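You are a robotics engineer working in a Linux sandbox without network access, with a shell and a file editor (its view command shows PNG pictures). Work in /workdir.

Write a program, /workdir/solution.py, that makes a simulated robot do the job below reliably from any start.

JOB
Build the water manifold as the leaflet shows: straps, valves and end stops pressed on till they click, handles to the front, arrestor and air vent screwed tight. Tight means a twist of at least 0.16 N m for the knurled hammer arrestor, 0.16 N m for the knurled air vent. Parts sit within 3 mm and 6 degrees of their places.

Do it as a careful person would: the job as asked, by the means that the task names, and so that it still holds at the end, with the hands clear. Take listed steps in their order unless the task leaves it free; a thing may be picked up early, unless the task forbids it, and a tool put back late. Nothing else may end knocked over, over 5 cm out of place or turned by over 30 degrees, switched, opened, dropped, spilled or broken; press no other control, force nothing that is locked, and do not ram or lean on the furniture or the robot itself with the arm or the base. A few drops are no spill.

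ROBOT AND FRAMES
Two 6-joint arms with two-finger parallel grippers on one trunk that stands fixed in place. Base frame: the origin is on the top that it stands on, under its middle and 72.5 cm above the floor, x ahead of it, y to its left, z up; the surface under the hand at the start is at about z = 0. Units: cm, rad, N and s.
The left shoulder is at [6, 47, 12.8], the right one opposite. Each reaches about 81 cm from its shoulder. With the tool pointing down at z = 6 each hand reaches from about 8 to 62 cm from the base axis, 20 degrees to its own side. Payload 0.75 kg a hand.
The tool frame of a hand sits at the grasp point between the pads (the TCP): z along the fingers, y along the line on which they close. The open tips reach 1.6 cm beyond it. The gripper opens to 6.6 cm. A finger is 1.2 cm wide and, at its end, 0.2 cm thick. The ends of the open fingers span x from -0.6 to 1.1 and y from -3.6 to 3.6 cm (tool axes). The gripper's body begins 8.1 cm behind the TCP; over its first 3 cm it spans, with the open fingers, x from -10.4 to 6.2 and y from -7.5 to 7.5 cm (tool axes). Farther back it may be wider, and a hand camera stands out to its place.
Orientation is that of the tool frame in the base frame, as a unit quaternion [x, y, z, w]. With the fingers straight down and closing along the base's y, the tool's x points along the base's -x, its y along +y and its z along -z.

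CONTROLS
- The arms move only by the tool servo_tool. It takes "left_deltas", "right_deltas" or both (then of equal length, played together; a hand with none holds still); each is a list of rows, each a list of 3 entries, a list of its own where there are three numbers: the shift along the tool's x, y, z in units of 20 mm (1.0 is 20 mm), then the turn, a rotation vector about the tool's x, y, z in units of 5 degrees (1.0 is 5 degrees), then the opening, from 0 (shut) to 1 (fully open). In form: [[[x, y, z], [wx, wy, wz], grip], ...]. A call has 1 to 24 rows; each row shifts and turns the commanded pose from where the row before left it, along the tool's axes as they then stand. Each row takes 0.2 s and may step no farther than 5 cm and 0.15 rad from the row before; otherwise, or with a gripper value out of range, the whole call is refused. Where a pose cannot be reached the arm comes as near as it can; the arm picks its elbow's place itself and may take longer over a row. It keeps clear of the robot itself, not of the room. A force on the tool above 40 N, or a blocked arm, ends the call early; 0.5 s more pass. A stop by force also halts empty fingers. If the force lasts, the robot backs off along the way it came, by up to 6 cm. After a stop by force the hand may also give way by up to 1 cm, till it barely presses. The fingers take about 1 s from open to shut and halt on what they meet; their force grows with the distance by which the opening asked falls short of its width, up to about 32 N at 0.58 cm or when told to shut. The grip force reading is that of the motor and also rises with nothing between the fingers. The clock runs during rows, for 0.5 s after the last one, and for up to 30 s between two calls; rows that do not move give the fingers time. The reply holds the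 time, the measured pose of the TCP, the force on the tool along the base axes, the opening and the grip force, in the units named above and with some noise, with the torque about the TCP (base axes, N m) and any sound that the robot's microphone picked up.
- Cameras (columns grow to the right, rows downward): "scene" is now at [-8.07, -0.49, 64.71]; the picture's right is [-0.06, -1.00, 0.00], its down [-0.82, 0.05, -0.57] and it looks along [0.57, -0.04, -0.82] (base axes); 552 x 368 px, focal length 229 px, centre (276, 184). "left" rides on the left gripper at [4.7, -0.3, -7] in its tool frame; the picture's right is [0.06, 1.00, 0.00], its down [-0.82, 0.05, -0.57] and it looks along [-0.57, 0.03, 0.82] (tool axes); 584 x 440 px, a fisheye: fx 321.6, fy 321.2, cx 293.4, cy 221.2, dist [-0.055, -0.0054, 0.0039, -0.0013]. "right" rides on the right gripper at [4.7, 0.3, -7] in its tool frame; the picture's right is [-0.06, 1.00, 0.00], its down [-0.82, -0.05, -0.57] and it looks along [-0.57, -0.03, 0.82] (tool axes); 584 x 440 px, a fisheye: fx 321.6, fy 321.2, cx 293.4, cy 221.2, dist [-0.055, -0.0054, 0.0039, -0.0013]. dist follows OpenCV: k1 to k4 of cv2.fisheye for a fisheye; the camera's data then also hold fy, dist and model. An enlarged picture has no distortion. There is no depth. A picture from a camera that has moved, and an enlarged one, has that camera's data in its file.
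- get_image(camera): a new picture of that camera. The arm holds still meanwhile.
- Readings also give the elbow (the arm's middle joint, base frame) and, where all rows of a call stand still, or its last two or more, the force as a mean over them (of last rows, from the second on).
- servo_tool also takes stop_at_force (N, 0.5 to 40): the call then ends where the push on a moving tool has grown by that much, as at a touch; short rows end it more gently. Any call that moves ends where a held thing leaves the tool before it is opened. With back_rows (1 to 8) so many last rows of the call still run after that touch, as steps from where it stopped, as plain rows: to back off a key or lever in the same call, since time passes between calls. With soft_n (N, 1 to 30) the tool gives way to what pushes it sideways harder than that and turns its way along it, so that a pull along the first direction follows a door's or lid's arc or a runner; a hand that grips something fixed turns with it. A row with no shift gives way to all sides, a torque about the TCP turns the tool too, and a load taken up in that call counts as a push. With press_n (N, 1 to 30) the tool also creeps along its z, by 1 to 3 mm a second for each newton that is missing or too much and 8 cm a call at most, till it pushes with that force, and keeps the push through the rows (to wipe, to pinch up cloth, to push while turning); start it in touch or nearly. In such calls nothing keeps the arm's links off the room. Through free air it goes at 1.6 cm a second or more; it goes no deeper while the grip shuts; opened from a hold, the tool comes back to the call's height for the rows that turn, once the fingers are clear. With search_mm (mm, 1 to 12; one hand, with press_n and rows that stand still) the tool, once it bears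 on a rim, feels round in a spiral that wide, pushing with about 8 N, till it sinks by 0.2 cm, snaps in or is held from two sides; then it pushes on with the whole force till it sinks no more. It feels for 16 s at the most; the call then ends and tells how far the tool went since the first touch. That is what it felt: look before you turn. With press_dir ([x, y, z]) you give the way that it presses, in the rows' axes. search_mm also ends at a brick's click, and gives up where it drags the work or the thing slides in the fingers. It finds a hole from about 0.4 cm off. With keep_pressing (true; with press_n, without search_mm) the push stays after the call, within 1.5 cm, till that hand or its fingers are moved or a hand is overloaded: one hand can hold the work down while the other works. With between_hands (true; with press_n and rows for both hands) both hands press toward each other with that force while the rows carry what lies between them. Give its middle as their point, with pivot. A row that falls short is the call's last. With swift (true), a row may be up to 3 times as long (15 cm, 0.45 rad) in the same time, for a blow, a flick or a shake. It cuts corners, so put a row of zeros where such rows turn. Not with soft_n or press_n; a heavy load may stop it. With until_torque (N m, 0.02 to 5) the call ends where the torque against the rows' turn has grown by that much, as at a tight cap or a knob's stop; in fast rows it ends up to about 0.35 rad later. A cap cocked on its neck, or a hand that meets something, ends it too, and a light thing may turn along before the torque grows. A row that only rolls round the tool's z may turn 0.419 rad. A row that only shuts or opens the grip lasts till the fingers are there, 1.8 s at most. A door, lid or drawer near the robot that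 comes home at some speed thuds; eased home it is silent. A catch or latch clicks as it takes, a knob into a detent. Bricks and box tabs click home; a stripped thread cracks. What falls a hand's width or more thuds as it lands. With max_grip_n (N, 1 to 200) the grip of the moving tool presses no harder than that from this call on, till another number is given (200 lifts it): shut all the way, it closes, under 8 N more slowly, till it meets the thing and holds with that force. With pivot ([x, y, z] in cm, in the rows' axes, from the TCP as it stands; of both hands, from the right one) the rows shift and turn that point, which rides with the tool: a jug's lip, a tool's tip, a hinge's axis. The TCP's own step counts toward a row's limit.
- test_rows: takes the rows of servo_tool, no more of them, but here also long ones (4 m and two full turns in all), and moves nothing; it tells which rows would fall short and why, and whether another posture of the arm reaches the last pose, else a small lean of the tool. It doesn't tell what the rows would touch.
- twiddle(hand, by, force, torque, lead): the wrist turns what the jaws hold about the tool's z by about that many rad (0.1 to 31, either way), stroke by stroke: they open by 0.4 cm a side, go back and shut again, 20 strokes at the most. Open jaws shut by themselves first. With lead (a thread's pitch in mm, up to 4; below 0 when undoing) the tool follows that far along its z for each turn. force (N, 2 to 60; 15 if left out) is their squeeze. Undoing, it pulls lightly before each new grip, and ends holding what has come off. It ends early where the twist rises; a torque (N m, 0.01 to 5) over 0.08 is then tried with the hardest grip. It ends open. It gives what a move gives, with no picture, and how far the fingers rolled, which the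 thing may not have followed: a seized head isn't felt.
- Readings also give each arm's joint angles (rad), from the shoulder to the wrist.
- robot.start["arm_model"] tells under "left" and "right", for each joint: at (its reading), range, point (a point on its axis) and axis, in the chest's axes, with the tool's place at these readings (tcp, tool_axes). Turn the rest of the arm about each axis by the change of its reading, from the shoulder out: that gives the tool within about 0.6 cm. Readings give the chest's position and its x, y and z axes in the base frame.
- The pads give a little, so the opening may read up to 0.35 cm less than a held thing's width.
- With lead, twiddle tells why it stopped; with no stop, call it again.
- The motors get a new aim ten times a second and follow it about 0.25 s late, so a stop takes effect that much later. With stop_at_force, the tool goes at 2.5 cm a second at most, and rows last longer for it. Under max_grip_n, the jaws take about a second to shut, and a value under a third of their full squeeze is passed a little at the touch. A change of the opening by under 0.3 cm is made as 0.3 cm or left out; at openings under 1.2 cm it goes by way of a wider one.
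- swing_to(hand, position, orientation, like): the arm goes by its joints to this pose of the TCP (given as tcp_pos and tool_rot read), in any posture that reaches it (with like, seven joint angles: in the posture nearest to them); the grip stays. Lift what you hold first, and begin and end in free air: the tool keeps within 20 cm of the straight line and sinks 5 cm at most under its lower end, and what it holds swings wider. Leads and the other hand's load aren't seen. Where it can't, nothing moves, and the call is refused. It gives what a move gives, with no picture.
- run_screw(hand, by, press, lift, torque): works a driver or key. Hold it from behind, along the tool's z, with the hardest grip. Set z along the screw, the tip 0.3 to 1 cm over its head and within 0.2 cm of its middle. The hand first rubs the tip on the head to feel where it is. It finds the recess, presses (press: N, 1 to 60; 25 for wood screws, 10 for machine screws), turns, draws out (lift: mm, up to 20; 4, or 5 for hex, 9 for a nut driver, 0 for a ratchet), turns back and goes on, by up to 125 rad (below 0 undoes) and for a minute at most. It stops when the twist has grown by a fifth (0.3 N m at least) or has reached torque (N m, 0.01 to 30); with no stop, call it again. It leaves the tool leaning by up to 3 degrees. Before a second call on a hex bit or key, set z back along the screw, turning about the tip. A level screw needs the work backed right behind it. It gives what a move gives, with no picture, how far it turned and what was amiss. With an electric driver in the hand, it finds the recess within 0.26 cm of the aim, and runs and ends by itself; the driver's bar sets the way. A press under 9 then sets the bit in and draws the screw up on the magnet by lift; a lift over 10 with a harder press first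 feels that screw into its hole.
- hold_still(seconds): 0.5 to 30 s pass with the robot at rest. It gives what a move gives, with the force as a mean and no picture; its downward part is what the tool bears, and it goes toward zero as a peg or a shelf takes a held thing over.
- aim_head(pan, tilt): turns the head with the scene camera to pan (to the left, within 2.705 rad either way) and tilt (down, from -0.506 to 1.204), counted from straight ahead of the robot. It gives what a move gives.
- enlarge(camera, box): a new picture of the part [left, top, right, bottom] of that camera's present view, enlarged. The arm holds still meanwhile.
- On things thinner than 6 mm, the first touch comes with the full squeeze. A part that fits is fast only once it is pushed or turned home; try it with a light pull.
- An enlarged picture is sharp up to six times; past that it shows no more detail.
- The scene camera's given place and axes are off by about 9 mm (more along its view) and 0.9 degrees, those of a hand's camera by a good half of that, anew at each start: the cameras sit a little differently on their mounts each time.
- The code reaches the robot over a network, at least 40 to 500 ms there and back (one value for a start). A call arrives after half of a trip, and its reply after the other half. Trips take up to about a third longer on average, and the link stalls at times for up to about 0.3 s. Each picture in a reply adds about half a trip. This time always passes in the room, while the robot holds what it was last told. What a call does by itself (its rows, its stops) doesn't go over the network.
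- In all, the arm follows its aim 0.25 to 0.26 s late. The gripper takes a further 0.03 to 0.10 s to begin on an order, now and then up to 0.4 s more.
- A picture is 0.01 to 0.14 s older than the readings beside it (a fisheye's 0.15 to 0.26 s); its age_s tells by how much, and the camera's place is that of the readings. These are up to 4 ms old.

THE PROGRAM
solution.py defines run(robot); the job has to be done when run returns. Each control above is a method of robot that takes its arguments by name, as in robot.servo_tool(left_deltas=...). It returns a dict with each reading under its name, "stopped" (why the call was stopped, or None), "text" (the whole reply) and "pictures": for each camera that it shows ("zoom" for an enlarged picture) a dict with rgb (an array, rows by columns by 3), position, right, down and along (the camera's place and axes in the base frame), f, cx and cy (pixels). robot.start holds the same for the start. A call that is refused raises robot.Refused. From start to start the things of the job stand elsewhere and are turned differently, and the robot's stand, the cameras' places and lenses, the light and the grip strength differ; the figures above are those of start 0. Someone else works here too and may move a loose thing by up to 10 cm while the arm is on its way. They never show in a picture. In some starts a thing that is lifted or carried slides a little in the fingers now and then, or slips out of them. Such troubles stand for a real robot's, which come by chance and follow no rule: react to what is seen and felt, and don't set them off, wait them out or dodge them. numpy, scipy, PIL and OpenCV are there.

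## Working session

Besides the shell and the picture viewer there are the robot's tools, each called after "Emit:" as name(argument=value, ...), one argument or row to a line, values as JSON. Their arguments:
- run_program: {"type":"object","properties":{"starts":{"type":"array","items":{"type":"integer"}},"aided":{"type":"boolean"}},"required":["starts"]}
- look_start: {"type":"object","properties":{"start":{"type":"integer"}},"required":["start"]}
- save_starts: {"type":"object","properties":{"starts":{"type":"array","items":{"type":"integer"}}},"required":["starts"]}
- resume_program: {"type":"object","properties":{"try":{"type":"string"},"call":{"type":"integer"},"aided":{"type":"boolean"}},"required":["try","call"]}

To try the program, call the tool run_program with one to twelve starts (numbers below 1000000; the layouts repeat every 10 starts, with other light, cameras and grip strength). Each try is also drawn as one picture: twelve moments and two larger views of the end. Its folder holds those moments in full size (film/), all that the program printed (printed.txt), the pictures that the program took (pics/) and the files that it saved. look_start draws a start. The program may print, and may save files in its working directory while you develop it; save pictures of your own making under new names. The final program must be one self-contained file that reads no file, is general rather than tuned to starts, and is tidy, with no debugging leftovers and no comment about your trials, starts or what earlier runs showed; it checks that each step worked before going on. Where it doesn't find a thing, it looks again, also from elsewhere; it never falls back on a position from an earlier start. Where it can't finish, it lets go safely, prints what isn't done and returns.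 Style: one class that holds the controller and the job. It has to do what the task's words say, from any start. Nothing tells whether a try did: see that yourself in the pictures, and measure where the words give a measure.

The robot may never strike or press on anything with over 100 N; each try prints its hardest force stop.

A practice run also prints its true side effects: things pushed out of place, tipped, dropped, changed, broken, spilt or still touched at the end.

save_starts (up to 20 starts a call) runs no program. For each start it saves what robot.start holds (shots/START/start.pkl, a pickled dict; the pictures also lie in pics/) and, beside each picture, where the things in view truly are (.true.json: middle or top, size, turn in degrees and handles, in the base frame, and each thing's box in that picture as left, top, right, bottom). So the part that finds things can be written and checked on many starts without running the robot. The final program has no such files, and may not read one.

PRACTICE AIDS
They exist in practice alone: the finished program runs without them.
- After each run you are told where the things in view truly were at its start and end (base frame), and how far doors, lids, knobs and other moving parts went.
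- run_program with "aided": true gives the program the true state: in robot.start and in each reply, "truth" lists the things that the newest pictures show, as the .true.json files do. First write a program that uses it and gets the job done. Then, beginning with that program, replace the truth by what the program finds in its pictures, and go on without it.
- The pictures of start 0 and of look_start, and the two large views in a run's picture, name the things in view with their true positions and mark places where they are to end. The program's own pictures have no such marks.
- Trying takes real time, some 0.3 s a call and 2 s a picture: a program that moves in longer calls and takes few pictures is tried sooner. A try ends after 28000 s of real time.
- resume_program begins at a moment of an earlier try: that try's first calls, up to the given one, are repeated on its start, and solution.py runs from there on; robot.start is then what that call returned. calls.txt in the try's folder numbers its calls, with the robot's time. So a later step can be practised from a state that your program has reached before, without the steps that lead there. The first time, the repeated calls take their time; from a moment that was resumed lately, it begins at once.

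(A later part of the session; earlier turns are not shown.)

```bash
cd /workdir && cat src/60_control.py && cat src/20_parts.py
```

```text
# ---------------------------------------------------------------- the controller and the job

ON_TABLE = np.array([1, 1, 0.02, 0.004, 0.004, 0.15])
LEANING = np.array([0.3, 0.3, 0.3, 0.05, 0.05, 0.05])
WIDE = (100, 0, 484, 330)  # the part of a hand camera's picture that is enlarged
TIGHT = 0.3  # N m, well over what is asked
TWIST_STEP = 0.28  # rad a row in screwing
STIFFNESS = np.array([90, 240, 270, 70, 70, 70]) * 100  # N cm a radian by which each joint lags


class Setback(Exception):
    """A step did not go as planned and has to be taken anew."""


class ManifoldBuilder:
    def __init__(self, robot):
        self.robot = robot
        self.belief = Record(cov=np.zeros((0, 0)), bodies=[])
        self.parts, self.seats, self.refuted, self.mishaps = [], leaflet_seats(), [], []
        self.clicked, self.stale, self.edges = False, False, None
        self.arms = [self.new_arm(side, robot.start) for side in ('left', 'right')]
        self.fixtures = [(MAST, pose())] + [(PEDESTAL, pose(arm.chain.shoulder * (1, 1, 0))) for arm in self.arms]
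        self.head = add_body(self.belief, np.zeros(6), local=pose())
        self.scene = add_body(self.belief, [0.5, 0.5, 0.9] + [0.012] * 3, name='scene', parent=self.head, local=pose(),
                              tint=None, gain=1)
        self.take_in(robot.start)

    def new_arm(self, side, start):
        chain = make_chain(start['arm_model'][side], np.array(start['chest position']))
        q = np.array(start[f'{side}_joint angles'])[JOINTS] * chain.sign
        arm = add_body(self.belief, ARM_DOUBT, side=side, nominal=chain, chain=chain, q=q,
                       error=np.zeros(len(ARM_DOUBT)), play=np.zeros((2, 6)), grip=OPEN, command=None, parked=False,
                       load=None, span=0, origin=None)
        mount = inv(forward(chain, q)[0]) @ camera_pose(start['pictures'][side])
        arm.camera = add_body(self.belief, [0.35] * 3 + [0.006] * 3, name=side, parent=arm, local=mount,
                              tint=None, gain=1)
        arm.fingers = [add_body(self.belief, [], name='finger', parent=arm, local=pose(), solid=shape)
                       for shape in FINGERS.values()]
        return arm

    # ------------------------------------------------------------ moving

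    def call(self, control, **arguments):
        try:
            reply = getattr(self.robot, control)(**arguments)
        except self.robot.Refused as refusal:
            raise Setback(f'{control} was refused: {refusal}') from refusal
        if 't' in reply:
            self.take_in(reply)
        self.listen(str(reply.get('heard')))
        return reply

    def listen(self, heard):
        """A part snaps when it gets home and pops when it comes loose again; that one is next to the working hand."""
        if 'pop' in heard and (fast := [seat for seat in self.seats if seat.fast and handling_of(seat).clicks]):
            hands = np.array([located(arm)[:3, 3] for arm in self.arms])
            seat = min(fast, key=lambda seat: np.linalg.norm(hands - middle_of(seat.part), axis=1).min())
            seat.fast = seat.done = self.clicked = False
        self.clicked |= any(sound in heard.split('pop')[-1] for sound in ('snap', 'click'))

    def take_in(self, reading):
        for arm in self.arms:
            q = np.array(reading[f'{arm.side}_joint angles'])[JOINTS] * arm.nominal.sign
            rates = jacobian(arm.nominal, q)[:3]
            finer = reading[f'{arm.side}_tcp_pos'] - forward(arm.nominal, q)[0][:3, 3]
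            arm_moved(self.belief, arm, q + rates.T @ np.linalg.solve(rates @ rates.T + 100 * np.eye(3), finer))
            arm.width = reading[f'{arm.side}_width']
            arm.twist = -forward(arm.nominal, q)[0][:3, 2] @ reading[f'{arm.side}_ft_torque']
            for finger, side in zip(arm.fingers, FINGERS):
                finger.local = pose(Y * side * arm.width / 2)

    def lead(self, arm, q, direction):
        """How far the command must lead each joint, against weight and friction, to move it in a direction."""
        load = leverage(arm.chain, q) * (0, 1, 1, 0, 0, 0)
        friction = np.maximum(0.005 + np.abs(load) * (0, 0.006, 0.003, 0, 0, 0) + arm.play[1], 0.002)
        return arm.play[0] - 0.011 * load + direction * friction

    def anchor(self, arm):
        """Commands the hand to stay where it is, which ends a push and makes the commanded pose known again."""
        here, home = arm.q + self.lead(arm, arm.q, 0), inverse(arm.nominal, parking(arm.nominal))
        for share in (0, 0.004, 0.015, 0.04, 0.1):
            aim = here + share * (home - here)
            arm.command = forward(arm.nominal, aim)[0]
            with contextlib.suppress(Setback):
                self.call('swing_to', hand=arm.side, position=arm.command[:3, 3].tolist(),
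                          orientation=Rotation.from_matrix(arm.command[:3, :3]).as_quat().tolist(),
                          like=np.insert(aim * arm.chain.sign, 2, 0).tolist())
                return
        raise Setback(f'the {arm.side} arm is stuck')

    def send(self, arm, commands, **options):
        """Plays commanded poses as rows. Returns whether they were stopped."""
        rows = []
        for command in commands:
            step = offset(inv(arm.command) @ command, pose())
            most = 0.4 if np.abs(step[:5]).max() < 1e-9 else 0.145
            count = int(max(np.linalg.norm(step[:3]) / 4.5, np.linalg.norm(step[3:]) / most)) + 1
            for k in range(count):
                shift = exp_rot(-step[3:] * k / count) @ step[:3] / count
                rows.append([(shift / 2).round(7).tolist(), (step[3:] / count / (5 * DEG)).round(7).tolist(),
                             arm.grip / OPEN])
            arm.command = command
        arm.parked = False
        for first in range(0, len(rows), 24):
            reply = self.call('servo_tool', **{f'{arm.side}_deltas': rows[first:first + 24]}, **options)
            if reply['stopped'] or 'out of reach' in reply['text']:
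                self.anchor(arm)
                return True
        return False

    def steering(self, arm, postures):
        """The commands that take the arm through true postures, allowing for the play of its joints.
        Also returns the readings to be expected at the end, and which way each joint goes last."""
        if any(q is None for q in postures):
            raise Setback('out of reach')
        at, commands = arm.q, []
        for q in postures:
            q = angles_as_read(arm, q)
            direction = np.sign(q - at) * (np.abs(q - at) > 0.0007)
            at = np.where(direction, q, at)
            commands.append(forward(arm.nominal, at + self.lead(arm, at, direction))[0])
        return commands, at, direction

    def follow(self, arm, postures):
        """Takes the arm through true postures in free air, and learns the play of its joints from how it ends."""
        commands, expected, direction = self.steering(arm, postures)
        if self.send(arm, commands + commands[-1:]):
            raise Setback('the arm was stopped on its way')
        missed = np.clip(expected - arm.q, -0.02, 0.02) * np.abs(direction)
        arm.play += [0.65 * missed, 0.3 * missed * direction]

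    def settle(self, arm, tool, within, points=(0, 0, 0)):
        """Corrects the arm until points on the tool are where that pose would put them, above all sideways."""
        for attempt in range(9):
            error = (apply(located(arm), points) - apply(tool, points)) * (1, 1, 0.4)
            if np.linalg.norm(error, axis=-1).max() < (within * (1 + attempt / 8) if attempt < 7 else 0.35):
                return
            self.follow(arm, [inverse(arm.chain, tool)])
        raise Setback('the hand does not get to its place')

    def glide(self, arm, tool):
        """Moves the hand along a straight line, as far as it reaches."""
        start = located(arm)
        way = offset(tool, start)
        postures = [inverse(arm.chain, nudged(start, way * k)) for k in np.linspace(0, 1, 5)]
        postures = list(itertools.takewhile(lambda q: q is not None, postures))
        if len(postures) < 3:
            raise Setback('out of reach')
        self.follow(arm, paced(arm.chain, postures, 1.5))

    def obstacles(self, *without):
        things = [(part.solid, located(part)) for part in self.parts if part not in without]
        return np.asfortranarray(np.concatenate([apply(at, shape.skin) for shape, at in things + self.fixtures]))

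    def travel(self, arm, tool):
        """Takes the hand to a pose, as high over the things on the table as need be. The other one makes way."""
        for other in self.arms:
            if other is not arm and not other.parked and other.command is not None:
                self.park(other)
        self.swing(arm, tool)

    def swing(self, arm, tool):
        start, goal = true_angles(arm, arm.q), inverse(arm.chain, tool)
        if goal is None:
            raise Setback('out of reach')
        points, best = self.obstacles(arm.load), (-np.inf, None)
        width = arm.width if arm.load else max(arm.width, arm.grip)
        ends = [room_at(arm.chain, q, width, points, arm.load) for q in (start, goal)]
        heights = forward(arm.chain, np.array([start, goal]))[0][:, 2, 3]
        for rise in (0, 2.5, 5, 7.5, 10, 13, 17, 22, 28):
            tops = [raised(arm.chain, q, heights.min() + rise - height) for q, height in zip((start, goal), heights)]
            way = paced(arm.chain, [start, *tops, goal], 1.5)
            steps = np.arange(len(way))
            needed = np.minimum(1.9, np.minimum(ends[0] + 0.25 * steps, ends[1] + 0.25 * steps[::-1]) - 0.3)
            spare = min(room_at(arm.chain, q, width, points, arm.load) - need for q, need in zip(way, needed))
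            best = max(best, (spare, way), key=lambda item: item[0])
            if spare >= 0:
                break
        self.follow(arm, paced(arm.chain, [start, *best[1]], 3.5))

    def park(self, arm):
        if not arm.parked:
            self.swing(arm, parking(arm.chain))
            arm.parked = True

    def set_grip(self, arm, width):
        arm.grip = min(width, OPEN)
        self.send(arm, [arm.command] * (3 if width else 4))

    def downward(self, arm):
        """Straight down, in the axes of a tool."""
        return located(arm)[:3, :3].T @ -Z

    def press(self, arm, force, commands, **options):
        """Plays commands while the hand creeps down till it bears on something. Returns whether they were stopped.
        The commanded pose is then unknown until the arm is anchored."""
        return self.send(arm, commands, press_n=force, press_dir=self.downward(arm).tolist(), **options)

    def push(self, arm, force):
        """Commands each joint so far ahead that together their springs push straight down, and not sideways."""
        bend = -force * jacobian(arm.chain, true_angles(arm, arm.q))[2] / STIFFNESS
        goal = arm.q + bend + self.lead(arm, arm.q, np.clip(bend / 0.01, -1, 1))
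        ramp = np.linspace(inverse(arm.nominal, arm.command, arm.q), goal, 6)[[1, 2, 3, 4, 5, 5, 5]]
        self.send(arm, forward(arm.nominal, ramp)[0])



# ---------------------------------------------------------------- the parts
# A part's frame lies in the middle of its foot; on the board, x runs to the right and y to the back.

PORT_PITCH, BAR_ROW, POST_X = 5.4, 4.2, 14.85
UPRIGHT = pose()
HOLES = [pose((x, y, 0.4)) for y in (-5, 0, 5) for x in (-2.5, 2.5)]


def board_solid():
    pieces = [block(WOOD, (-18, 18), (-8.48, 8.48), (0, 1.8)),
              block(BLUE, (-4.48, 4.48), (6.48, 8.15), (1.75, 1.81)),
              block(RED, (-4.48, 4.48), (-6.48, -8.15), (1.75, 1.81))]
    for side in (1, -1):
        xs, x = (side * 13.45, side * 16.6), side * POST_X
        pieces += [block(STEEL, xs, ys, (2.78, 4)) for ys in ((-6.6, -5.6), (-2.8, 2.8), (5.6, 6.6))]
        pieces += [block(STEEL, xs, (-6.6, 6.6), (1.8, 2.78)),
                   block(STEEL, (side * 16.1, side * 16.6), (-6.6, 6.6), (2.78, 4)),
                   block(STEEL, (x - 1.12, x + 1.12), (-1.12, 1.12), (4, 5.4)),
                   block(STEEL, (x - 0.52, x + 0.52), (-0.52, 0.52), (5.4, 6.7))]
    return solid(*pieces)


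def bar_solid(colour):
    stubs = [lathe(COPPER, [(2.5, 0.77), (4.62, 0.77), (4.72, 0.67)], X * PORT_PITCH * k) for k in (-2, -1, 0, 1)]
    return solid(block(colour, (-16, 16), (-1.28, 1.28), (0, 2.5)), *stubs,
                 lathe(BRASS, [(2.5, 0.77), (3.83, 0.77), (3.93, 0.67)], X * PORT_PITCH * 2))


def valve_solid(colour):
    return solid(lathe(WHITE, [(0, 1.27), (0.3, 1.27)]), lathe(BRASS, [(0.3, 1.34), (5.9, 1.34)]),
                 lathe(WHITE, [(5.9, 1.27), (6.2, 1.27)]), lathe(BORE, [(-0.005, 0.8), (6.205, 0.8)]),
                 lathe(BRASS, [(1.2, 0.49), (1.96, 0.49)], Z * 3.1, -Y),
                 block(colour, (-0.57, 0.57), (-1.96, -2.635), (1.55, 4.65)))


def pipe_solid(colour):
    return solid(lathe(colour, [(0, 0.77), (9, 0.77)]), lathe(BORE, [(-0.005, 0.575), (9.005, 0.575)]))


def lying(height, radius, slope=0.0, roll=0.0):
    """The pose of a round part that lies along x with its middle over the origin."""
    return pose(Z * radius) @ turned(Y, math.pi / 2 + slope) @ turned(Z, roll) @ pose(-Z * height / 2)


def end_for_end(shape):
    """The turn that puts a valve, a strap or a pipe upside down, which then looks the same."""
    return pose(Z * np.sum(shape.bounds[:2, 2])) @ turned(Y, math.pi)


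def kind(shape, colours, *rests, plain=None, twins=(UPRIGHT,)):
    """rests: the ways in which it can rest on a table, each with the range of headings worth trying.
    plain: how many of them a single view can tell. twins: the poses, in its own frame, that look much the same."""
    return Record(solid=shape, colours=np.atleast_1d(colours), rests=[(at, span * DEG) for at, span in rests],
                  plain=plain, twins=twins)


ON_SIDE, ON_HANDLE = lying(6.2, 1.35, 0, 163 * DEG), lying(6.2, 2.635, 0, 90 * DEG)  # a valve
ON_EDGE, ON_END = pose((0, 0.685, 1.19)) @ turned(X, math.pi / 2), lying(1.37, 6.37)  # a strap
KINDS = {
    'board': kind(board_solid(), WOOD, (UPRIGHT, 360)),
    'leaflet': kind(solid(block(PAPER, (-21, 21), (0, 0.3), (0.2, 25.9), ((-21, 21), (14.85, 15.15)))),
                    PAPER, (turned(Z, -105 * DEG), 30)),
    'rack': kind(solid(block(WOOD, (-4.7, 4.7), (-7.2, 7.2), (0, 2.97))), WOOD, (UPRIGHT, 180)),
    'strap': kind(solid(*[block(BLACK, (s * 0.55, s * 6.37), (-1.19, 1.19), (0, 1.37)) for s in (1, -1)],
                        *[block(BLACK, (-0.55, 0.55), (s * 0.55, s * 1.19), (0, 1.37)) for s in (1, -1)]),
                  BLACK, (UPRIGHT, 180), (ON_EDGE, 180), (ON_END, 180), plain=1),
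    'end stop': kind(solid(lathe(WHITE, [(0, 1.27), (0.3, 1.27)]), lathe(BORE, [(-0.005, 0.8), (2.2, 0.8)]),
                           lathe(BRASS, [(0.3, 1.33), (2.66, 1.33), (2.97, 1.03)])),
                     BRASS, (UPRIGHT, 0), (lying(2.97, 1.35), 360), (pose(Z * 2.97) @ turned(Y, math.pi), 0)),
    'vent': kind(solid(lathe(BRASS, [(0, 1.59), (1.93, 1.59)]),
                       lathe(STEEL, [(1.93, 1.59), (2.4, 1.78), (5.72, 1.78), (6.22, 1.375)]),
                       lathe(RED, [(6.22, 0.485), (7.15, 0.485)])),
                 [BRASS, RED], (UPRIGHT, 0), (lying(7.15, 1.8), 360)),
    'arrestor': kind(solid(lathe(BRASS, [(0, 1.595), (1.77, 1.595)]),
                           lathe(COPPER, [(1.77, 1.33), (9.53, 1.33), (10.03, 1.2), (10.43, 0.85), (10.68, 0.28)])),
                     COPPER, (UPRIGHT, 0), (lying(10.7, 1.5, 2 * DEG), 360))}
for name, colour in (('blue', BLUE), ('red', RED)):
    KINDS[f'{name} bar'] = kind(
        bar_solid(colour), colour, (UPRIGHT, 360),
        *[(pose(Z * 1.28) @ turned(X, side * math.pi / 2) @ pose(-Z * 1.25), 360) for side in (1, -1)],
        twins=[pose(X * PORT_PITCH * k) @ turned(Z, turn) for k in range(-2, 3) for turn in (0, math.pi)])
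    KINDS[f'{name} valve'] = kind(valve_solid(colour), BRASS, (UPRIGHT, 360), (ON_SIDE, 360), (ON_HANDLE, 180))
    KINDS[f'{name} pipe'] = kind(pipe_solid(colour), colour, (lying(9, 0.8), 180), (UPRIGHT, 0))
```

Emit:
run_program(
  starts=[210,211,212,213,214,215,216,217,218,219,226,227],
  aided=false,
)

```text
start 210: the program ran to its end; ended at 1473 s after 664 calls; force stops 0; side effects: none; picture: runs/042_start210/film.png
truly, at the start (base frame, cm): blue manifold bar middle [51.1, -7.0, 2.4], turned -90.0 degrees; blue pex pipe middle [43.0, 32.7, 4.9], turned -90.0 degrees; blue pex pipe middle [48.0, 32.7, 4.9], turned -90.0 degrees; blue pex pipe middle [53.0, 32.8, 4.9], turned -90.0 degrees; blue pex pipe middle [43.0, 27.7, 4.9], turned -90.0 degrees; red manifold bar middle [44.5, 1.5, 2.4], turned -87.0 degrees; red pex pipe middle [48.0, 27.7, 4.9], turned -90.0 degrees; red pex pipe middle [53.0, 27.8, 4.9], turned -90.0 degrees; blue shut-off valve middle [19.9, 21.1, 3.1], turned -82.0 degrees; blue shut-off valve middle [25.6, 27.8, 3.1], turned -75.0 degrees; blue shut-off valve middle [16.6, 26.7, 3.1], turned -68.0 degrees; blue shut-off valve middle [32.9, 25.1, 3.1], turned -98.0 degrees; knurled hammer arrestor middle [41.7, -25.2, 5.4], turned -74.0 degrees; red shut-off valve middle [17.1, -17.0, 3.1], turned -81.0 degrees; red shut-off valve middle [23.1, -31.4, 3.1], turned -83.0 degrees; brass end stop middle [23.3, -24.1, 1.5], turned -93.0 degrees
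truly, at the end (base frame, cm): blue manifold bar middle [36.2, 0.0, 5.4], turned -90.0 degrees; blue pex pipe middle [36.2, -5.4, 14.1], turned -104.0 degrees; blue pex pipe middle [36.2, 5.4, 14.1], turned -118.0 degrees; blue pex pipe middle [36.2, 10.8, 14.1], turned -105.0 degrees; blue pex pipe middle [36.2, 0.0, 14.1], turned -134.0 degrees; red manifold bar middle [27.7, -0.1, 5.4], turned -90.0 degrees; red pex pipe middle [27.7, 5.3, 14.1], turned -135.0 degrees; red pex pipe middle [27.7, 10.7, 14.1], turned -134.0 degrees; blue shut-off valve middle [35.5, 5.4, 8.7], turned -91.0 degrees; blue shut-off valve middle [35.5, 0.0, 8.7], turned -89.0 degrees; blue shut-off valve middle [35.5, 10.8, 8.7], turned -91.0 degrees; blue shut-off valve middle [35.5, -5.4, 8.7], turned -91.0 degrees; knurled hammer arrestor middle [36.2, -10.8, 11.0], turned -53.0 degrees; red shut-off valve middle [27.0, 5.3, 8.7], turned -90.0 degrees; red shut-off valve middle [27.1, 10.7, 8.7], turned -90.0 degrees; brass end stop middle [27.7, -5.5, 7.1], turned 177.0 degrees
blue valve: the handle of the blue valve is not to the front
The manifold is built.

start 211: the program ran to its end; ended at 1917 s after 863 calls; force stops 0; side effects: none; picture: runs/042_start211/film.png
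truly, at the start (base frame, cm): blue manifold bar middle [44.9, 0.3, 2.4], turned -89.0 degrees; blue pex pipe middle [35.4, 25.8, 4.9], turned -86.0 degrees; blue pex pipe middle [40.4, 26.2, 4.9], turned -86.0 degrees; blue pex pipe middle [45.4, 26.6, 4.9], turned -86.0 degrees; blue pex pipe middle [35.8, 20.9, 4.9], turned -86.0 degrees; red manifold bar middle [39.7, -5.2, 2.4], turned -89.0 degrees; red pex pipe middle [40.8, 21.2, 4.9], turned -86.0 degrees; red pex pipe middle [45.8, 21.6, 4.9], turned -86.0 degrees; blue shut-off valve middle [19.3, 19.9, 3.1], turned -101.0 degrees; blue shut-off valve middle [11.7, 15.8, 3.1], turned -120.0 degrees; blue shut-off valve middle [15.3, 27.4, 1.2], turned -42.0 degrees; blue shut-off valve middle [25.6, 21.9, 3.1], turned -106.0 degrees; knurled hammer arrestor middle [43.3, -27.7, 5.4], turned -72.0 degrees; red shut-off valve middle [23.0, -28.4, 3.1], turned -67.0 degrees; red shut-off valve middle [10.9, -25.4, 3.1], turned -63.0 degrees; brass end stop middle [30.7, -28.8, 1.5], turned -61.0 degrees
truly, at the end (base frame, cm): blue manifold bar middle [31.2, -5.0, 5.4], turned -90.0 degrees; blue pex pipe middle [31.2, -5.1, 14.1], turned -105.0 degrees; blue pex pipe middle [31.2, 0.4, 14.1], turned -120.0 degrees; blue pex pipe middle [31.2, 5.8, 14.1], turned -120.0 degrees; blue pex pipe middle [31.2, -10.4, 14.1], turned 148.0 degrees; red manifold bar middle [22.8, -5.1, 5.4], turned -90.0 degrees; red pex pipe middle [22.7, 0.4, 14.1], turned -120.0 degrees; red pex pipe middle [22.7, 5.7, 14.1], turned -119.0 degrees; blue shut-off valve middle [30.6, -5.0, 8.7], turned -91.0 degrees; blue shut-off valve middle [30.6, 0.4, 8.7], turned -92.0 degrees; blue shut-off valve middle [30.6, 5.8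, 8.7], turned -91.0 degrees; blue shut-off valve middle [30.6, -10.4, 8.7], turned -92.0 degrees; knurled hammer arrestor middle [31.2, -15.8, 11.0], turned -69.0 degrees; red shut-off valve middle [22.1, 0.3, 8.7], turned -90.0 degrees; red shut-off valve middle [22.1, 5.7, 8.7], turned -90.0 degrees; brass end stop middle [22.8, -5.1, 7.1], turned -60.0 degrees
blue valve: the arm was stopped on its way
blue valve: the arm was stopped on its way
red valve: the arm was stopped on its way
red valve: the red valve is not where it was thought to be
red valve: the handle of the red valve is not to the front
end stop: the end stop is not home
The manifold is built.

start 212: the program ran to its end; ended at 1402 s after 662 calls; force stops 0; side effects: none; picture: runs/042_start212/film.png
truly, at the start (base frame, cm): blue manifold bar middle [43.4, -6.2, 2.4], turned -92.0 degrees; blue pex pipe middle [40.4, 27.6, 4.9], turned -95.0 degrees; blue pex pipe middle [45.4, 27.2, 4.9], turned -95.0 degrees; blue pex pipe middle [50.4, 26.7, 4.9], turned -95.0 degrees; blue pex pipe middle [40.0, 22.7, 4.9], turned -95.0 degrees; red manifold bar middle [8.6, -11.5, 2.4], turned -92.0 degrees; red pex pipe middle [44.9, 22.2, 4.9], turned -95.0 degrees; red pex pipe middle [49.9, 21.7, 4.9], turned -95.0 degrees; blue shut-off valve middle [18.4, 18.1, 3.1], turned -112.0 degrees; blue shut-off valve middle [10.6, 18.6, 1.2], turned -75.0 degrees; blue shut-off valve middle [31.4, 26.3, 3.1], turned -52.0 degrees; blue shut-off valve middle [31.2, 20.3, 3.1], turned -70.0 degrees; knurled hammer arrestor middle [45.0, -26.3, 5.4], turned -87.0 degrees; red shut-off valve middle [14.5, -24.5, 3.1], turned -62.0 degrees; red shut-off valve middle [22.6,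 -35.4, 3.1], turned -106.0 degrees; brass end stop middle [25.3, -28.3, 1.5], turned -86.0 degrees
truly, at the end (base frame, cm): blue manifold bar middle [31.1, -4.3, 5.4], turned -90.0 degrees; blue pex pipe middle [31.1, -9.7, 14.1], turned -92.0 degrees; blue pex pipe middle [31.0, 1.0, 14.1], turned -119.0 degrees; blue pex pipe middle [31.0, 6.5, 14.1], turned -119.0 degrees; blue pex pipe middle [31.1, -4.4, 14.1], turned -119.0 degrees; red manifold bar middle [22.6, -4.5, 5.4], turned -90.0 degrees; red pex pipe middle [22.6, 0.9, 14.1], turned -163.0 degrees; red pex pipe middle [22.6, 6.3, 14.1], turned -149.0 degrees; blue shut-off valve middle [30.4, -4.4, 8.7], turned -90.0 degrees; blue shut-off valve middle [30.3, 6.4, 8.7], turned -89.0 degrees; blue shut-off valve middle [30.4, 1.1, 8.7], turned -90.0 degrees; blue shut-off valve middle [30.4, -9.7, 8.7], turned -91.0 degrees; knurled hammer arrestor middle [31.1, -15.1, 11.0], turned -84.0 degrees; red shut-off valve middle [21.9, 0.9, 8.7], turned -89.0 degrees; red shut-off valve middle [21.9, 6.3, 8.7], turned -89.0 degrees; brass end stop middle [22.6, -4.5, 7.1], turned -59.0 degrees
blue valve: the handle of the blue valve is not to the front
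The manifold is built.

start 213: the program ran to its end; ended at 1286 s after 590 calls; force stops 0; side effects: none; picture: runs/042_start213/film.png
truly, at the start (base frame, cm): blue manifold bar middle [45.4, -4.6, 2.4], turned -88.0 degrees; blue pex pipe middle [42.3, 26.5, 4.9], turned -88.0 degrees; blue pex pipe middle [47.3, 26.7, 4.9], turned -88.0 degrees; blue pex pipe middle [52.3, 26.8, 4.9], turned -88.0 degrees; blue pex pipe middle [42.5, 21.5, 4.9], turned -88.0 degrees; red manifold bar middle [39.7, -3.2, 2.4], turned -92.0 degrees; red pex pipe middle [47.5, 21.7, 4.9], turned -88.0 degrees; red pex pipe middle [52.5, 21.8, 4.9], turned -88.0 degrees; blue shut-off valve middle [14.1, 6.1, 3.1], turned -90.0 degrees; blue shut-off valve middle [11.3, 19.2, 1.2], turned -27.0 degrees; blue shut-off valve middle [20.6, 26.5, 3.1], turned -66.0 degrees; blue shut-off valve middle [33.0, 20.0, 3.1], turned -114.0 degrees; knurled hammer arrestor middle [34.4, -26.4, 5.4], turned -88.0 degrees; red shut-off valve middle [7.4, -22.4, 3.1], turned -65.0 degrees; red shut-off valve middle [17.9, -35.5, 3.1], turned -101.0 degrees; brass end stop middle [40.0, -28.2, 1.5], turned -78.0 degrees
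truly, at the end (base frame, cm): blue manifold bar middle [31.2, -5.0, 5.4], turned -90.0 degrees; blue pex pipe middle [31.2, -10.4, 14.1], turned -93.0 degrees; blue pex pipe middle [31.2, -5.0, 14.1], turned -119.0 degrees; blue pex pipe middle [31.3, 5.8, 14.1], turned -120.0 degrees; blue pex pipe middle [31.2, 0.4, 14.1], turned -105.0 degrees; red manifold bar middle [22.8, -5.0, 5.4], turned -90.0 degrees; red pex pipe middle [22.8, 0.4, 14.1], turned -163.0 degrees; red pex pipe middle [22.8, 5.8, 14.1], turned -150.0 degrees; blue shut-off valve middle [30.6, 0.4, 8.7], turned -91.0 degrees; blue shut-off valve middle [30.6, 5.8, 8.7], turned -90.0 degrees; blue shut-off valve middle [30.5, -5.0, 8.7], turned -90.0 degrees; blue shut-off valve middle [30.5, -10.4, 8.7], turned -92.0 degrees; knurled hammer arrestor middle [31.2, -15.8, 11.0], turned -74.0 degrees; red shut-off valve middle [22.2, 5.8, 8.7], turned -90.0 degrees; red shut-off valve middle [22.2, 0.4, 8.7], turned -89.0 degrees; brass end stop middle [22.8, -5.0, 7.1], turned -19.0 degrees
The manifold is built.

start 214: the program ran to its end; ended at 1839 s after 798 calls; force stops 1, the hardest at 40 N; side effects: none; picture: runs/042_start214/film.png
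truly, at the start (base frame, cm): blue manifold bar middle [45.6, -8.8, 2.4], turned -90.0 degrees; blue pex pipe middle [36.7, 24.2, 4.9], turned -93.0 degrees; blue pex pipe middle [41.7, 23.9, 4.9], turned -93.0 degrees; blue pex pipe middle [46.7, 23.7, 4.9], turned -93.0 degrees; blue pex pipe middle [36.5, 19.2, 4.9], turned -93.0 degrees; red manifold bar middle [40.8, -6.1, 2.4], turned -89.0 degrees; red pex pipe middle [41.4, 19.0, 4.9], turned -93.0 degrees; red pex pipe middle [46.4, 18.7, 4.9], turned -93.0 degrees; blue shut-off valve middle [10.8, 14.7, 3.1], turned -118.0 degrees; blue shut-off valve middle [14.2, 22.3, 1.2], turned -17.0 degrees; blue shut-off valve middle [7.2, 31.1, 3.1], turned -79.0 degrees; blue shut-off valve middle [23.2, 22.2, 3.1], turned -116.0 degrees; knurled hammer arrestor middle [34.5, -28.0, 5.4], turned -74.0 degrees; red shut-off valve middle [12.0, -16.8, 3.1], turned -110.0 degrees; red shut-off valve middle [11.4, -30.8, 3.1], turned -99.0 degrees; brass end stop middle [24.4, -28.2, 1.5], turned -96.0 degrees
truly, at the end (base frame, cm): blue manifold bar middle [31.2, -5.0, 5.4], turned -90.0 degrees; blue pex pipe middle [31.2, -10.4, 14.1], turned -94.0 degrees; blue pex pipe middle [31.2, -5.0, 14.1], turned -120.0 degrees; blue pex pipe middle [31.2, 5.8, 14.1], turned -120.0 degrees; blue pex pipe middle [31.3, 0.4, 14.1], turned -104.0 degrees; red manifold bar middle [22.8, -5.0, 5.4], turned -90.0 degrees; red pex pipe middle [22.7, 0.4, 14.1], turned -149.0 degrees; red pex pipe middle [22.7, 5.7, 14.1], turned -135.0 degrees; blue shut-off valve middle [30.6, -5.0, 8.7], turned -91.0 degrees; blue shut-off valve middle [30.5, 5.8, 8.7], turned -90.0 degrees; blue shut-off valve middle [30.6, 0.4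, 8.7], turned -91.0 degrees; blue shut-off valve middle [30.6, -10.4, 8.7], turned -92.0 degrees; knurled hammer arrestor middle [31.2, -15.8, 11.0], turned -74.0 degrees; red shut-off valve middle [22.1, 0.3, 8.7], turned -89.0 degrees; red shut-off valve middle [22.1, 5.7, 8.7], turned -89.0 degrees; brass end stop middle [22.8, -5.0, 7.1], turned -94.0 degrees
red valve: the arm was stopped on its way
red valve: the red valve is not home
red valve: the red valve is not home
The manifold is built.

start 215: the program ran to its end; ended at 1388 s after 643 calls; force stops 0; side effects: none; picture: runs/042_start215/film.png
truly, at the start (base frame, cm): blue manifold bar middle [50.2, -4.1, 2.4], turned -90.0 degrees; blue pex pipe middle [44.0, 32.1, 4.9], turned -96.0 degrees; blue pex pipe middle [49.0, 31.6, 4.9], turned -96.0 degrees; blue pex pipe middle [53.9, 31.0, 4.9], turned -96.0 degrees; blue pex pipe middle [43.5, 27.1, 4.9], turned -96.0 degrees; red manifold bar middle [44.8, 0.3, 2.4], turned -90.0 degrees; red pex pipe middle [48.4, 26.6, 4.9], turned -96.0 degrees; red pex pipe middle [53.4, 26.1, 4.9], turned -96.0 degrees; blue shut-off valve middle [15.3, 15.9, 3.1], turned -71.0 degrees; blue shut-off valve middle [12.6, 29.6, 3.1], turned -100.0 degrees; blue shut-off valve middle [19.5, 27.1, 3.1], turned -79.0 degrees; blue shut-off valve middle [22.6, 22.0, 3.1], turned -86.0 degrees; knurled hammer arrestor middle [44.8, -23.3, 5.4], turned -95.0 degrees; red shut-off valve middle [19.3, -16.9, 3.1], turned -91.0 degrees; red shut-off valve middle [27.3, -31.1, 3.1], turned -51.0 degrees; brass end stop middle [26.1, -21.8, 1.5], turned -83.0 degrees
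truly, at the end (base frame, cm): blue manifold bar middle [36.2, 0.0, 5.4], turned -90.0 degrees; blue pex pipe middle [36.2, -5.4, 14.1], turned -105.0 degrees; blue pex pipe middle [36.2, 5.4, 14.1], turned -120.0 degrees; blue pex pipe middle [36.3, 10.8, 14.1], turned -104.0 degrees; blue pex pipe middle [36.2, 0.0, 14.1], turned -135.0 degrees; red manifold bar middle [27.8, 0.0, 5.4], turned -90.0 degrees; red pex pipe middle [27.8, 5.5, 14.1], turned -136.0 degrees; red pex pipe middle [27.8, 10.9, 14.1], turned -137.0 degrees; blue shut-off valve middle [35.6, 10.8, 8.7], turned -90.0 degrees; blue shut-off valve middle [35.6, 5.4, 8.7], turned -91.0 degrees; blue shut-off valve middle [35.5, 0.0, 8.7], turned -90.0 degrees; blue shut-off valve middle [35.5, -5.4, 8.7], turned -91.0 degrees; knurled hammer arrestor middle [36.2, -10.8, 11.0], turned -90.0 degrees; red shut-off valve middle [27.1, 5.4, 8.7], turned -89.0 degrees; red shut-off valve middle [27.1, 10.8, 8.7], turned -89.0 degrees; brass end stop middle [27.8, -5.4, 7.1], turned -176.0 degrees
blue valve: the arm was stopped on its way
The manifold is built.

start 216: the program ran to its end; ended at 1211 s after 621 calls; force stops 0; side effects: none; picture: runs/042_start216/film.png
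truly, at the start (base frame, cm): blue manifold bar middle [46.8, -13.0, 2.4], turned 92.0 degrees; blue pex pipe middle [38.9, 26.8, 4.9], turned -87.0 degrees; blue pex pipe middle [43.9, 27.0, 4.9], turned -87.0 degrees; blue pex pipe middle [48.9, 27.2, 4.9], turned -87.0 degrees; blue pex pipe middle [39.1, 21.8, 4.9], turned -87.0 degrees; red manifold bar middle [40.6, -7.0, 2.4], turned -93.0 degrees; red pex pipe middle [44.1, 22.0, 4.9], turned -87.0 degrees; red pex pipe middle [49.1, 22.2, 4.9], turned -87.0 degrees; blue shut-off valve middle [20.9, 18.1, 1.2], turned -57.0 degrees; blue shut-off valve middle [13.1, 14.6, 3.1], turned -69.0 degrees; blue shut-off valve middle [7.7, 23.1, 3.1], turned -58.0 degrees; blue shut-off valve middle [30.2, 17.3, 3.1], turned -97.0 degrees; knurled hammer arrestor middle [40.6, -27.0, 5.4], turned -73.0 degrees; red shut-off valve middle [11.4, -19.1, 3.1], turned -92.0 degrees; red shut-off valve middle [18.7, -28.5, 3.1], turned -127.0 degrees; brass end stop middle [27.5, -27.6, 1.5], turned -82.0 degrees
truly, at the end (base frame, cm): blue manifold bar middle [31.2, -5.1, 5.4], turned -90.0 degrees; blue pex pipe middle [31.2, -10.4, 14.1], turned -106.0 degrees; blue pex pipe middle [31.2, 0.4, 14.1], turned -120.0 degrees; blue pex pipe middle [31.2, 5.8, 14.1], turned -119.0 degrees; blue pex pipe middle [31.3, -5.1, 14.1], turned -104.0 degrees; red manifold bar middle [22.8, -5.0, 5.4], turned -90.0 degrees; red pex pipe middle [22.8, 0.4, 14.1], turned -134.0 degrees; red pex pipe middle [22.9, 5.8, 14.1], turned -150.0 degrees; blue shut-off valve middle [30.6, 5.8, 8.7], turned -91.0 degrees; blue shut-off valve middle [30.6, -5.1, 8.7], turned -89.0 degrees; blue shut-off valve middle [30.6, 0.4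, 8.7], turned -90.0 degrees; blue shut-off valve middle [30.6, -10.4, 8.7], turned -90.0 degrees; knurled hammer arrestor middle [31.2, -15.9, 11.0], turned -51.0 degrees; red shut-off valve middle [22.2, 0.4, 8.7], turned -90.0 degrees; red shut-off valve middle [22.2, 5.8, 8.7], turned -90.0 degrees; brass end stop middle [22.8, -5.0, 7.1], turned -57.0 degrees
blue valve: the handle of the blue valve is not to the front
The manifold is built.

start 217: the program ran to its end; ended at 1228 s after 606 calls; force stops 0; side effects: none; picture: runs/042_start217/film.png
truly, at the start (base frame, cm): blue manifold bar middle [36.1, -4.3, 2.4], turned -90.0 degrees; blue pex pipe middle [24.4, 22.2, 4.9], turned -83.0 degrees; blue pex pipe middle [29.4, 22.8, 4.9], turned -83.0 degrees; blue pex pipe middle [34.4, 23.4, 4.9], turned -83.0 degrees; blue pex pipe middle [25.1, 17.2, 4.9], turned -83.0 degrees; red manifold bar middle [29.8, -3.5, 2.4], turned -87.0 degrees; red pex pipe middle [30.0, 17.8, 4.9], turned -83.0 degrees; red pex pipe middle [35.0, 18.5, 4.9], turned -83.0 degrees; blue shut-off valve middle [7.2, 18.7, 3.1], turned -81.0 degrees; blue shut-off valve middle [13.5, 26.0, 3.1], turned -122.0 degrees; blue shut-off valve middle [2.3, 26.4, 3.1], turned -86.0 degrees; blue shut-off valve middle [17.8, 16.8, 3.1], turned -91.0 degrees; knurled hammer arrestor middle [31.8, -30.2, 1.5], turned -101.0 degrees; red shut-off valve middle [0.5, -27.9, 3.1], turned -60.0 degrees; red shut-off valve middle [10.7, -29.6, 3.1], turned -77.0 degrees; brass end stop middle [20.4, -26.3, 1.5], turned -96.0 degrees
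truly, at the end (base frame, cm): blue manifold bar middle [21.2, -4.4, 5.4], turned -90.0 degrees; blue pex pipe middle [21.2, -9.8, 14.1], turned -121.0 degrees; blue pex pipe middle [21.1, 1.0, 14.1], turned -105.0 degrees; blue pex pipe middle [21.1, 6.4, 14.1], turned -120.0 degrees; blue pex pipe middle [21.1, -4.4, 14.1], turned -135.0 degrees; red manifold bar middle [12.7, -4.6, 5.4], turned -90.0 degrees; red pex pipe middle [12.7, 0.8, 14.1], turned -177.0 degrees; red pex pipe middle [12.7, 6.2, 14.1], turned 165.0 degrees; blue shut-off valve middle [20.4, 1.0, 8.7], turned -90.0 degrees; blue shut-off valve middle [20.5, -4.4, 8.7], turned -90.0 degrees; blue shut-off valve middle [20.4, 6.4, 8.7], turned -89.0 degrees; blue shut-off valve middle [20.5, -9.8, 8.7], turned -91.0 degrees; knurled hammer arrestor middle [21.2, -15.2, 11.0], turned 102.0 degrees; red shut-off valve middle [12.0, 0.8, 8.7], turned -88.0 degrees; red shut-off valve middle [12.0, 6.2, 8.7], turned -90.0 degrees; brass end stop middle [12.7, -4.6, 7.1], turned 11.0 degrees
strap: the strap is not where it was thought to be
The manifold is built.

start 218: the program ran to its end; ended at 1569 s after 691 calls; force stops 0; side effects: none; picture: runs/042_start218/film.png
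truly, at the start (base frame, cm): blue manifold bar middle [46.1, -4.9, 2.4], turned -89.0 degrees; blue pex pipe middle [34.7, 25.4, 4.9], turned -90.0 degrees; blue pex pipe middle [39.7, 25.5, 4.9], turned -90.0 degrees; blue pex pipe middle [44.7, 25.5, 4.9], turned -90.0 degrees; blue pex pipe middle [34.7, 20.4, 4.9], turned -90.0 degrees; red manifold bar middle [40.2, -6.5, 2.4], turned -88.0 degrees; red pex pipe middle [39.7, 20.5, 4.9], turned -90.0 degrees; red pex pipe middle [44.7, 20.5, 4.9], turned -90.0 degrees; blue shut-off valve middle [9.4, 7.5, 1.2], turned -90.0 degrees; blue shut-off valve middle [18.3, 25.0, 3.1], turned -56.0 degrees; blue shut-off valve middle [27.8, 25.8, 3.1], turned -106.0 degrees; blue shut-off valve middle [24.7, 17.6, 3.1], turned -104.0 degrees; knurled hammer arrestor middle [38.0, -27.4, 5.4], turned -95.0 degrees; red shut-off valve middle [11.6, -17.0, 3.1], turned -105.0 degrees; red shut-off valve middle [17.0, -31.5, 3.1], turned -75.0 degrees; brass end stop middle [22.7, -27.7, 1.5], turned -95.0 degrees
truly, at the end (base frame, cm): blue manifold bar middle [31.2, -5.0, 5.4], turned -90.0 degrees; blue pex pipe middle [31.2, -5.0, 14.1], turned -106.0 degrees; blue pex pipe middle [31.2, 0.5, 14.1], turned -121.0 degrees; blue pex pipe middle [31.2, 5.8, 14.1], turned -119.0 degrees; blue pex pipe middle [31.2, -10.4, 14.1], turned 150.0 degrees; red manifold bar middle [22.8, -5.0, 5.4], turned -90.0 degrees; red pex pipe middle [22.8, 0.4, 14.1], turned -120.0 degrees; red pex pipe middle [22.8, 5.7, 14.1], turned -149.0 degrees; blue shut-off valve middle [30.5, 5.9, 8.7], turned -90.0 degrees; blue shut-off valve middle [30.5, 0.5, 8.7], turned -92.0 degrees; blue shut-off valve middle [30.5, -10.3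, 8.7], turned -91.0 degrees; blue shut-off valve middle [30.5, -4.9, 8.7], turned -91.0 degrees; knurled hammer arrestor middle [31.2, -15.8, 11.0], turned -101.0 degrees; red shut-off valve middle [22.1, 0.4, 8.7], turned -91.0 degrees; red shut-off valve middle [22.1, 5.7, 8.7], turned -90.0 degrees; brass end stop middle [22.8, -10.4, 7.1], turned 58.0 degrees
red bar: the red bar is not where it was thought to be
end stop: the end stop has not stayed in its place
The manifold is built.

start 219: the program ran to its end; ended at 1436 s after 717 calls; force stops 0; side effects: none; picture: runs/042_start219/film.png
truly, at the start (base frame, cm): blue manifold bar middle [35.6, -8.1, 2.4], turned -88.0 degrees; blue pex pipe middle [24.6, 25.3, 4.9], turned -93.0 degrees; blue pex pipe middle [29.6, 25.0, 4.9], turned -93.0 degrees; blue pex pipe middle [34.6, 24.7, 4.9], turned -93.0 degrees; blue pex pipe middle [24.3, 20.3, 4.9], turned -93.0 degrees; red manifold bar middle [29.1, -4.7, 2.4], turned -89.0 degrees; red pex pipe middle [29.3, 20.0, 4.9], turned -93.0 degrees; red pex pipe middle [34.3, 19.7, 4.9], turned -93.0 degrees; blue shut-off valve middle [8.4, 19.7, 3.1], turned -90.0 degrees; blue shut-off valve middle [-0.7, 12.9, 3.1], turned -108.0 degrees; blue shut-off valve middle [7.7, 31.1, 1.2], turned -132.0 degrees; blue shut-off valve middle [16.3, 18.8, 3.1], turned -84.0 degrees; knurled hammer arrestor middle [25.9, -26.7, 5.4], turned -85.0 degrees; red shut-off valve middle [7.1, -29.3, 3.1], turned -88.0 degrees; red shut-off valve middle [-2.9, -22.2, 3.1], turned -71.0 degrees; brass end stop middle [18.9, -28.6, 1.5], turned -98.0 degrees
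truly, at the end (base frame, cm): blue manifold bar middle [21.2, -4.9, 5.4], turned -90.0 degrees; blue pex pipe middle [21.2, -5.0, 14.1], turned -179.0 degrees; blue pex pipe middle [21.2, 0.5, 14.1], turned -151.0 degrees; blue pex pipe middle [21.2, -10.3, 14.1], turned -87.0 degrees; blue pex pipe middle [21.2, 5.9, 14.1], turned -107.0 degrees; red manifold bar middle [12.8, -5.0, 5.4], turned -90.0 degrees; red pex pipe middle [12.9, 0.3, 14.1], turned -178.0 degrees; red pex pipe middle [12.9, 5.7, 14.1], turned 147.0 degrees; blue shut-off valve middle [20.5, -4.9, 8.7], turned -91.0 degrees; blue shut-off valve middle [20.5, 0.5, 8.7], turned -90.0 degrees; blue shut-off valve middle [20.5, 5.9, 8.7], turned -90.0 degrees; blue shut-off valve middle [20.5, -10.3, 8.7], turned -90.0 degrees; knurled hammer arrestor middle [21.2, -15.7, 11.0], turned -103.0 degrees; red shut-off valve middle [12.2, 5.8, 8.7], turned -92.0 degrees; red shut-off valve middle [12.2, 0.3, 8.7], turned -89.0 degrees; brass end stop middle [12.8, -5.0, 7.1], turned -108.0 degrees
The manifold is built.

start 226: the program ran to its end; ended at 1166 s after 628 calls; force stops 0; side effects: none; picture: runs/042_start226/film.png
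truly, at the start (base frame, cm): blue manifold bar middle [46.8, -13.0, 2.4], turned 93.0 degrees; blue pex pipe middle [38.9, 26.8, 4.9], turned -87.0 degrees; blue pex pipe middle [43.9, 27.0, 4.9], turned -87.0 degrees; blue pex pipe middle [48.9, 27.3, 4.9], turned -87.0 degrees; blue pex pipe middle [39.1, 21.8, 4.9], turned -87.0 degrees; red manifold bar middle [40.6, -7.0, 2.4], turned -93.0 degrees; red pex pipe middle [44.1, 22.0, 4.9], turned -87.0 degrees; red pex pipe middle [49.1, 22.3, 4.9], turned -87.0 degrees; blue shut-off valve middle [20.9, 18.1, 1.2], turned -57.0 degrees; blue shut-off valve middle [13.1, 14.6, 3.1], turned -69.0 degrees; blue shut-off valve middle [7.6, 23.1, 3.1], turned -58.0 degrees; blue shut-off valve middle [30.2, 17.3, 3.1], turned -97.0 degrees; knurled hammer arrestor middle [40.6, -27.0, 5.4], turned -73.0 degrees; red shut-off valve middle [11.4, -19.1, 3.1], turned -92.0 degrees; red shut-off valve middle [18.7, -28.5, 3.1], turned -127.0 degrees; brass end stop middle [27.6, -27.6, 1.5], turned -82.0 degrees
truly, at the end (base frame, cm): blue manifold bar middle [31.2, -4.9, 5.4], turned -90.0 degrees; blue pex pipe middle [31.2, -10.3, 14.1], turned -104.0 degrees; blue pex pipe middle [31.2, 0.5, 14.1], turned -117.0 degrees; blue pex pipe middle [31.1, 5.9, 14.1], turned -118.0 degrees; blue pex pipe middle [31.2, -4.9, 14.1], turned -104.0 degrees; red manifold bar middle [22.8, -4.9, 5.4], turned -90.0 degrees; red pex pipe middle [22.8, 0.5, 14.1], turned -164.0 degrees; red pex pipe middle [22.8, 5.8, 14.1], turned -150.0 degrees; blue shut-off valve middle [30.5, 5.9, 8.7], turned -90.0 degrees; blue shut-off valve middle [30.5, -5.0, 8.7], turned -90.0 degrees; blue shut-off valve middle [30.5, 0.4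, 8.7], turned -88.0 degrees; blue shut-off valve middle [30.5, -10.3, 8.7], turned -90.0 degrees; knurled hammer arrestor middle [31.2, -15.7, 11.0], turned -50.0 degrees; red shut-off valve middle [22.1, 0.5, 8.7], turned -91.0 degrees; red shut-off valve middle [22.1, 5.9, 8.7], turned -90.0 degrees; brass end stop middle [22.8, -4.9, 7.1], turned -27.0 degrees
The manifold is built.

start 227: the program ran to its end; ended at 1466 s after 615 calls; force stops 0; side effects: none; picture: runs/042_start227/film.png
truly, at the start (base frame, cm): blue manifold bar middle [36.1, -4.3, 2.4], turned -90.0 degrees; blue pex pipe middle [24.4, 22.2, 4.9], turned -83.0 degrees; blue pex pipe middle [29.4, 22.8, 4.9], turned -83.0 degrees; blue pex pipe middle [34.4, 23.4, 4.9], turned -83.0 degrees; blue pex pipe middle [25.1, 17.2, 4.9], turned -83.0 degrees; red manifold bar middle [29.8, -3.5, 2.4], turned -87.0 degrees; red pex pipe middle [30.0, 17.8, 4.9], turned -83.0 degrees; red pex pipe middle [35.0, 18.5, 4.9], turned -83.0 degrees; blue shut-off valve middle [7.2, 18.7, 3.1], turned -81.0 degrees; blue shut-off valve middle [13.5, 26.0, 3.1], turned -122.0 degrees; blue shut-off valve middle [2.3, 26.4, 3.1], turned -86.0 degrees; blue shut-off valve middle [17.8, 16.8, 3.1], turned -91.0 degrees; knurled hammer arrestor middle [31.8, -30.2, 1.5], turned -101.0 degrees; red shut-off valve middle [0.5, -27.9, 3.1], turned -60.0 degrees; red shut-off valve middle [10.7, -29.6, 3.1], turned -77.0 degrees; brass end stop middle [20.4, -26.3, 1.5], turned -96.0 degrees
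truly, at the end (base frame, cm): blue manifold bar middle [21.2, -5.0, 5.4], turned -90.0 degrees; blue pex pipe middle [21.3, -10.4, 14.1], turned -163.0 degrees; blue pex pipe middle [21.2, 0.4, 14.1], turned -130.0 degrees; blue pex pipe middle [21.2, 5.8, 14.1], turned -118.0 degrees; blue pex pipe middle [21.3, -5.0, 14.1], turned -134.0 degrees; red manifold bar middle [12.8, -5.0, 5.4], turned -90.0 degrees; red pex pipe middle [12.8, 0.5, 14.1], turned -178.0 degrees; red pex pipe middle [12.8, 5.8, 14.1], turned 140.0 degrees; blue shut-off valve middle [20.6, 0.4, 8.7], turned -89.0 degrees; blue shut-off valve middle [20.6, -5.0, 8.7], turned -90.0 degrees; blue shut-off valve middle [20.6, 5.8, 8.7], turned -90.0 degrees; blue shut-off valve middle [20.6, -10.4, 8.7], turned -90.0 degrees; knurled hammer arrestor middle [21.2, -15.8, 11.0], turned 144.0 degrees; red shut-off valve middle [12.1, 0.4, 8.7], turned -89.0 degrees; red shut-off valve middle [12.1, 5.8, 8.7], turned -89.0 degrees; brass end stop middle [12.8, -5.0, 7.1], turned -51.0 degrees
arrestor: the arm was stopped on its way
The manifold is built.
```

```bash
cd /workdir && cp solution.py solution_042.py && ls runs/042_start218 runs/042_start218/film | head -40 && python3 -c "
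from PIL import Image
print(Image.open('runs/042_start218/film.png').size)"
```

```text
runs/042_start218:
calls.txt
film
film.png
pics
printed.txt
solution.py

runs/042_start218/film:
00_0s.png
01_61s.png
02_116s.png
03_180s.png
04_256s.png
05_364s.png
06_570s.png
07_789s.png
08_973s.png
09_1126s.png
10_1400s.png
11_1569s.png
(1280, 1000)
```

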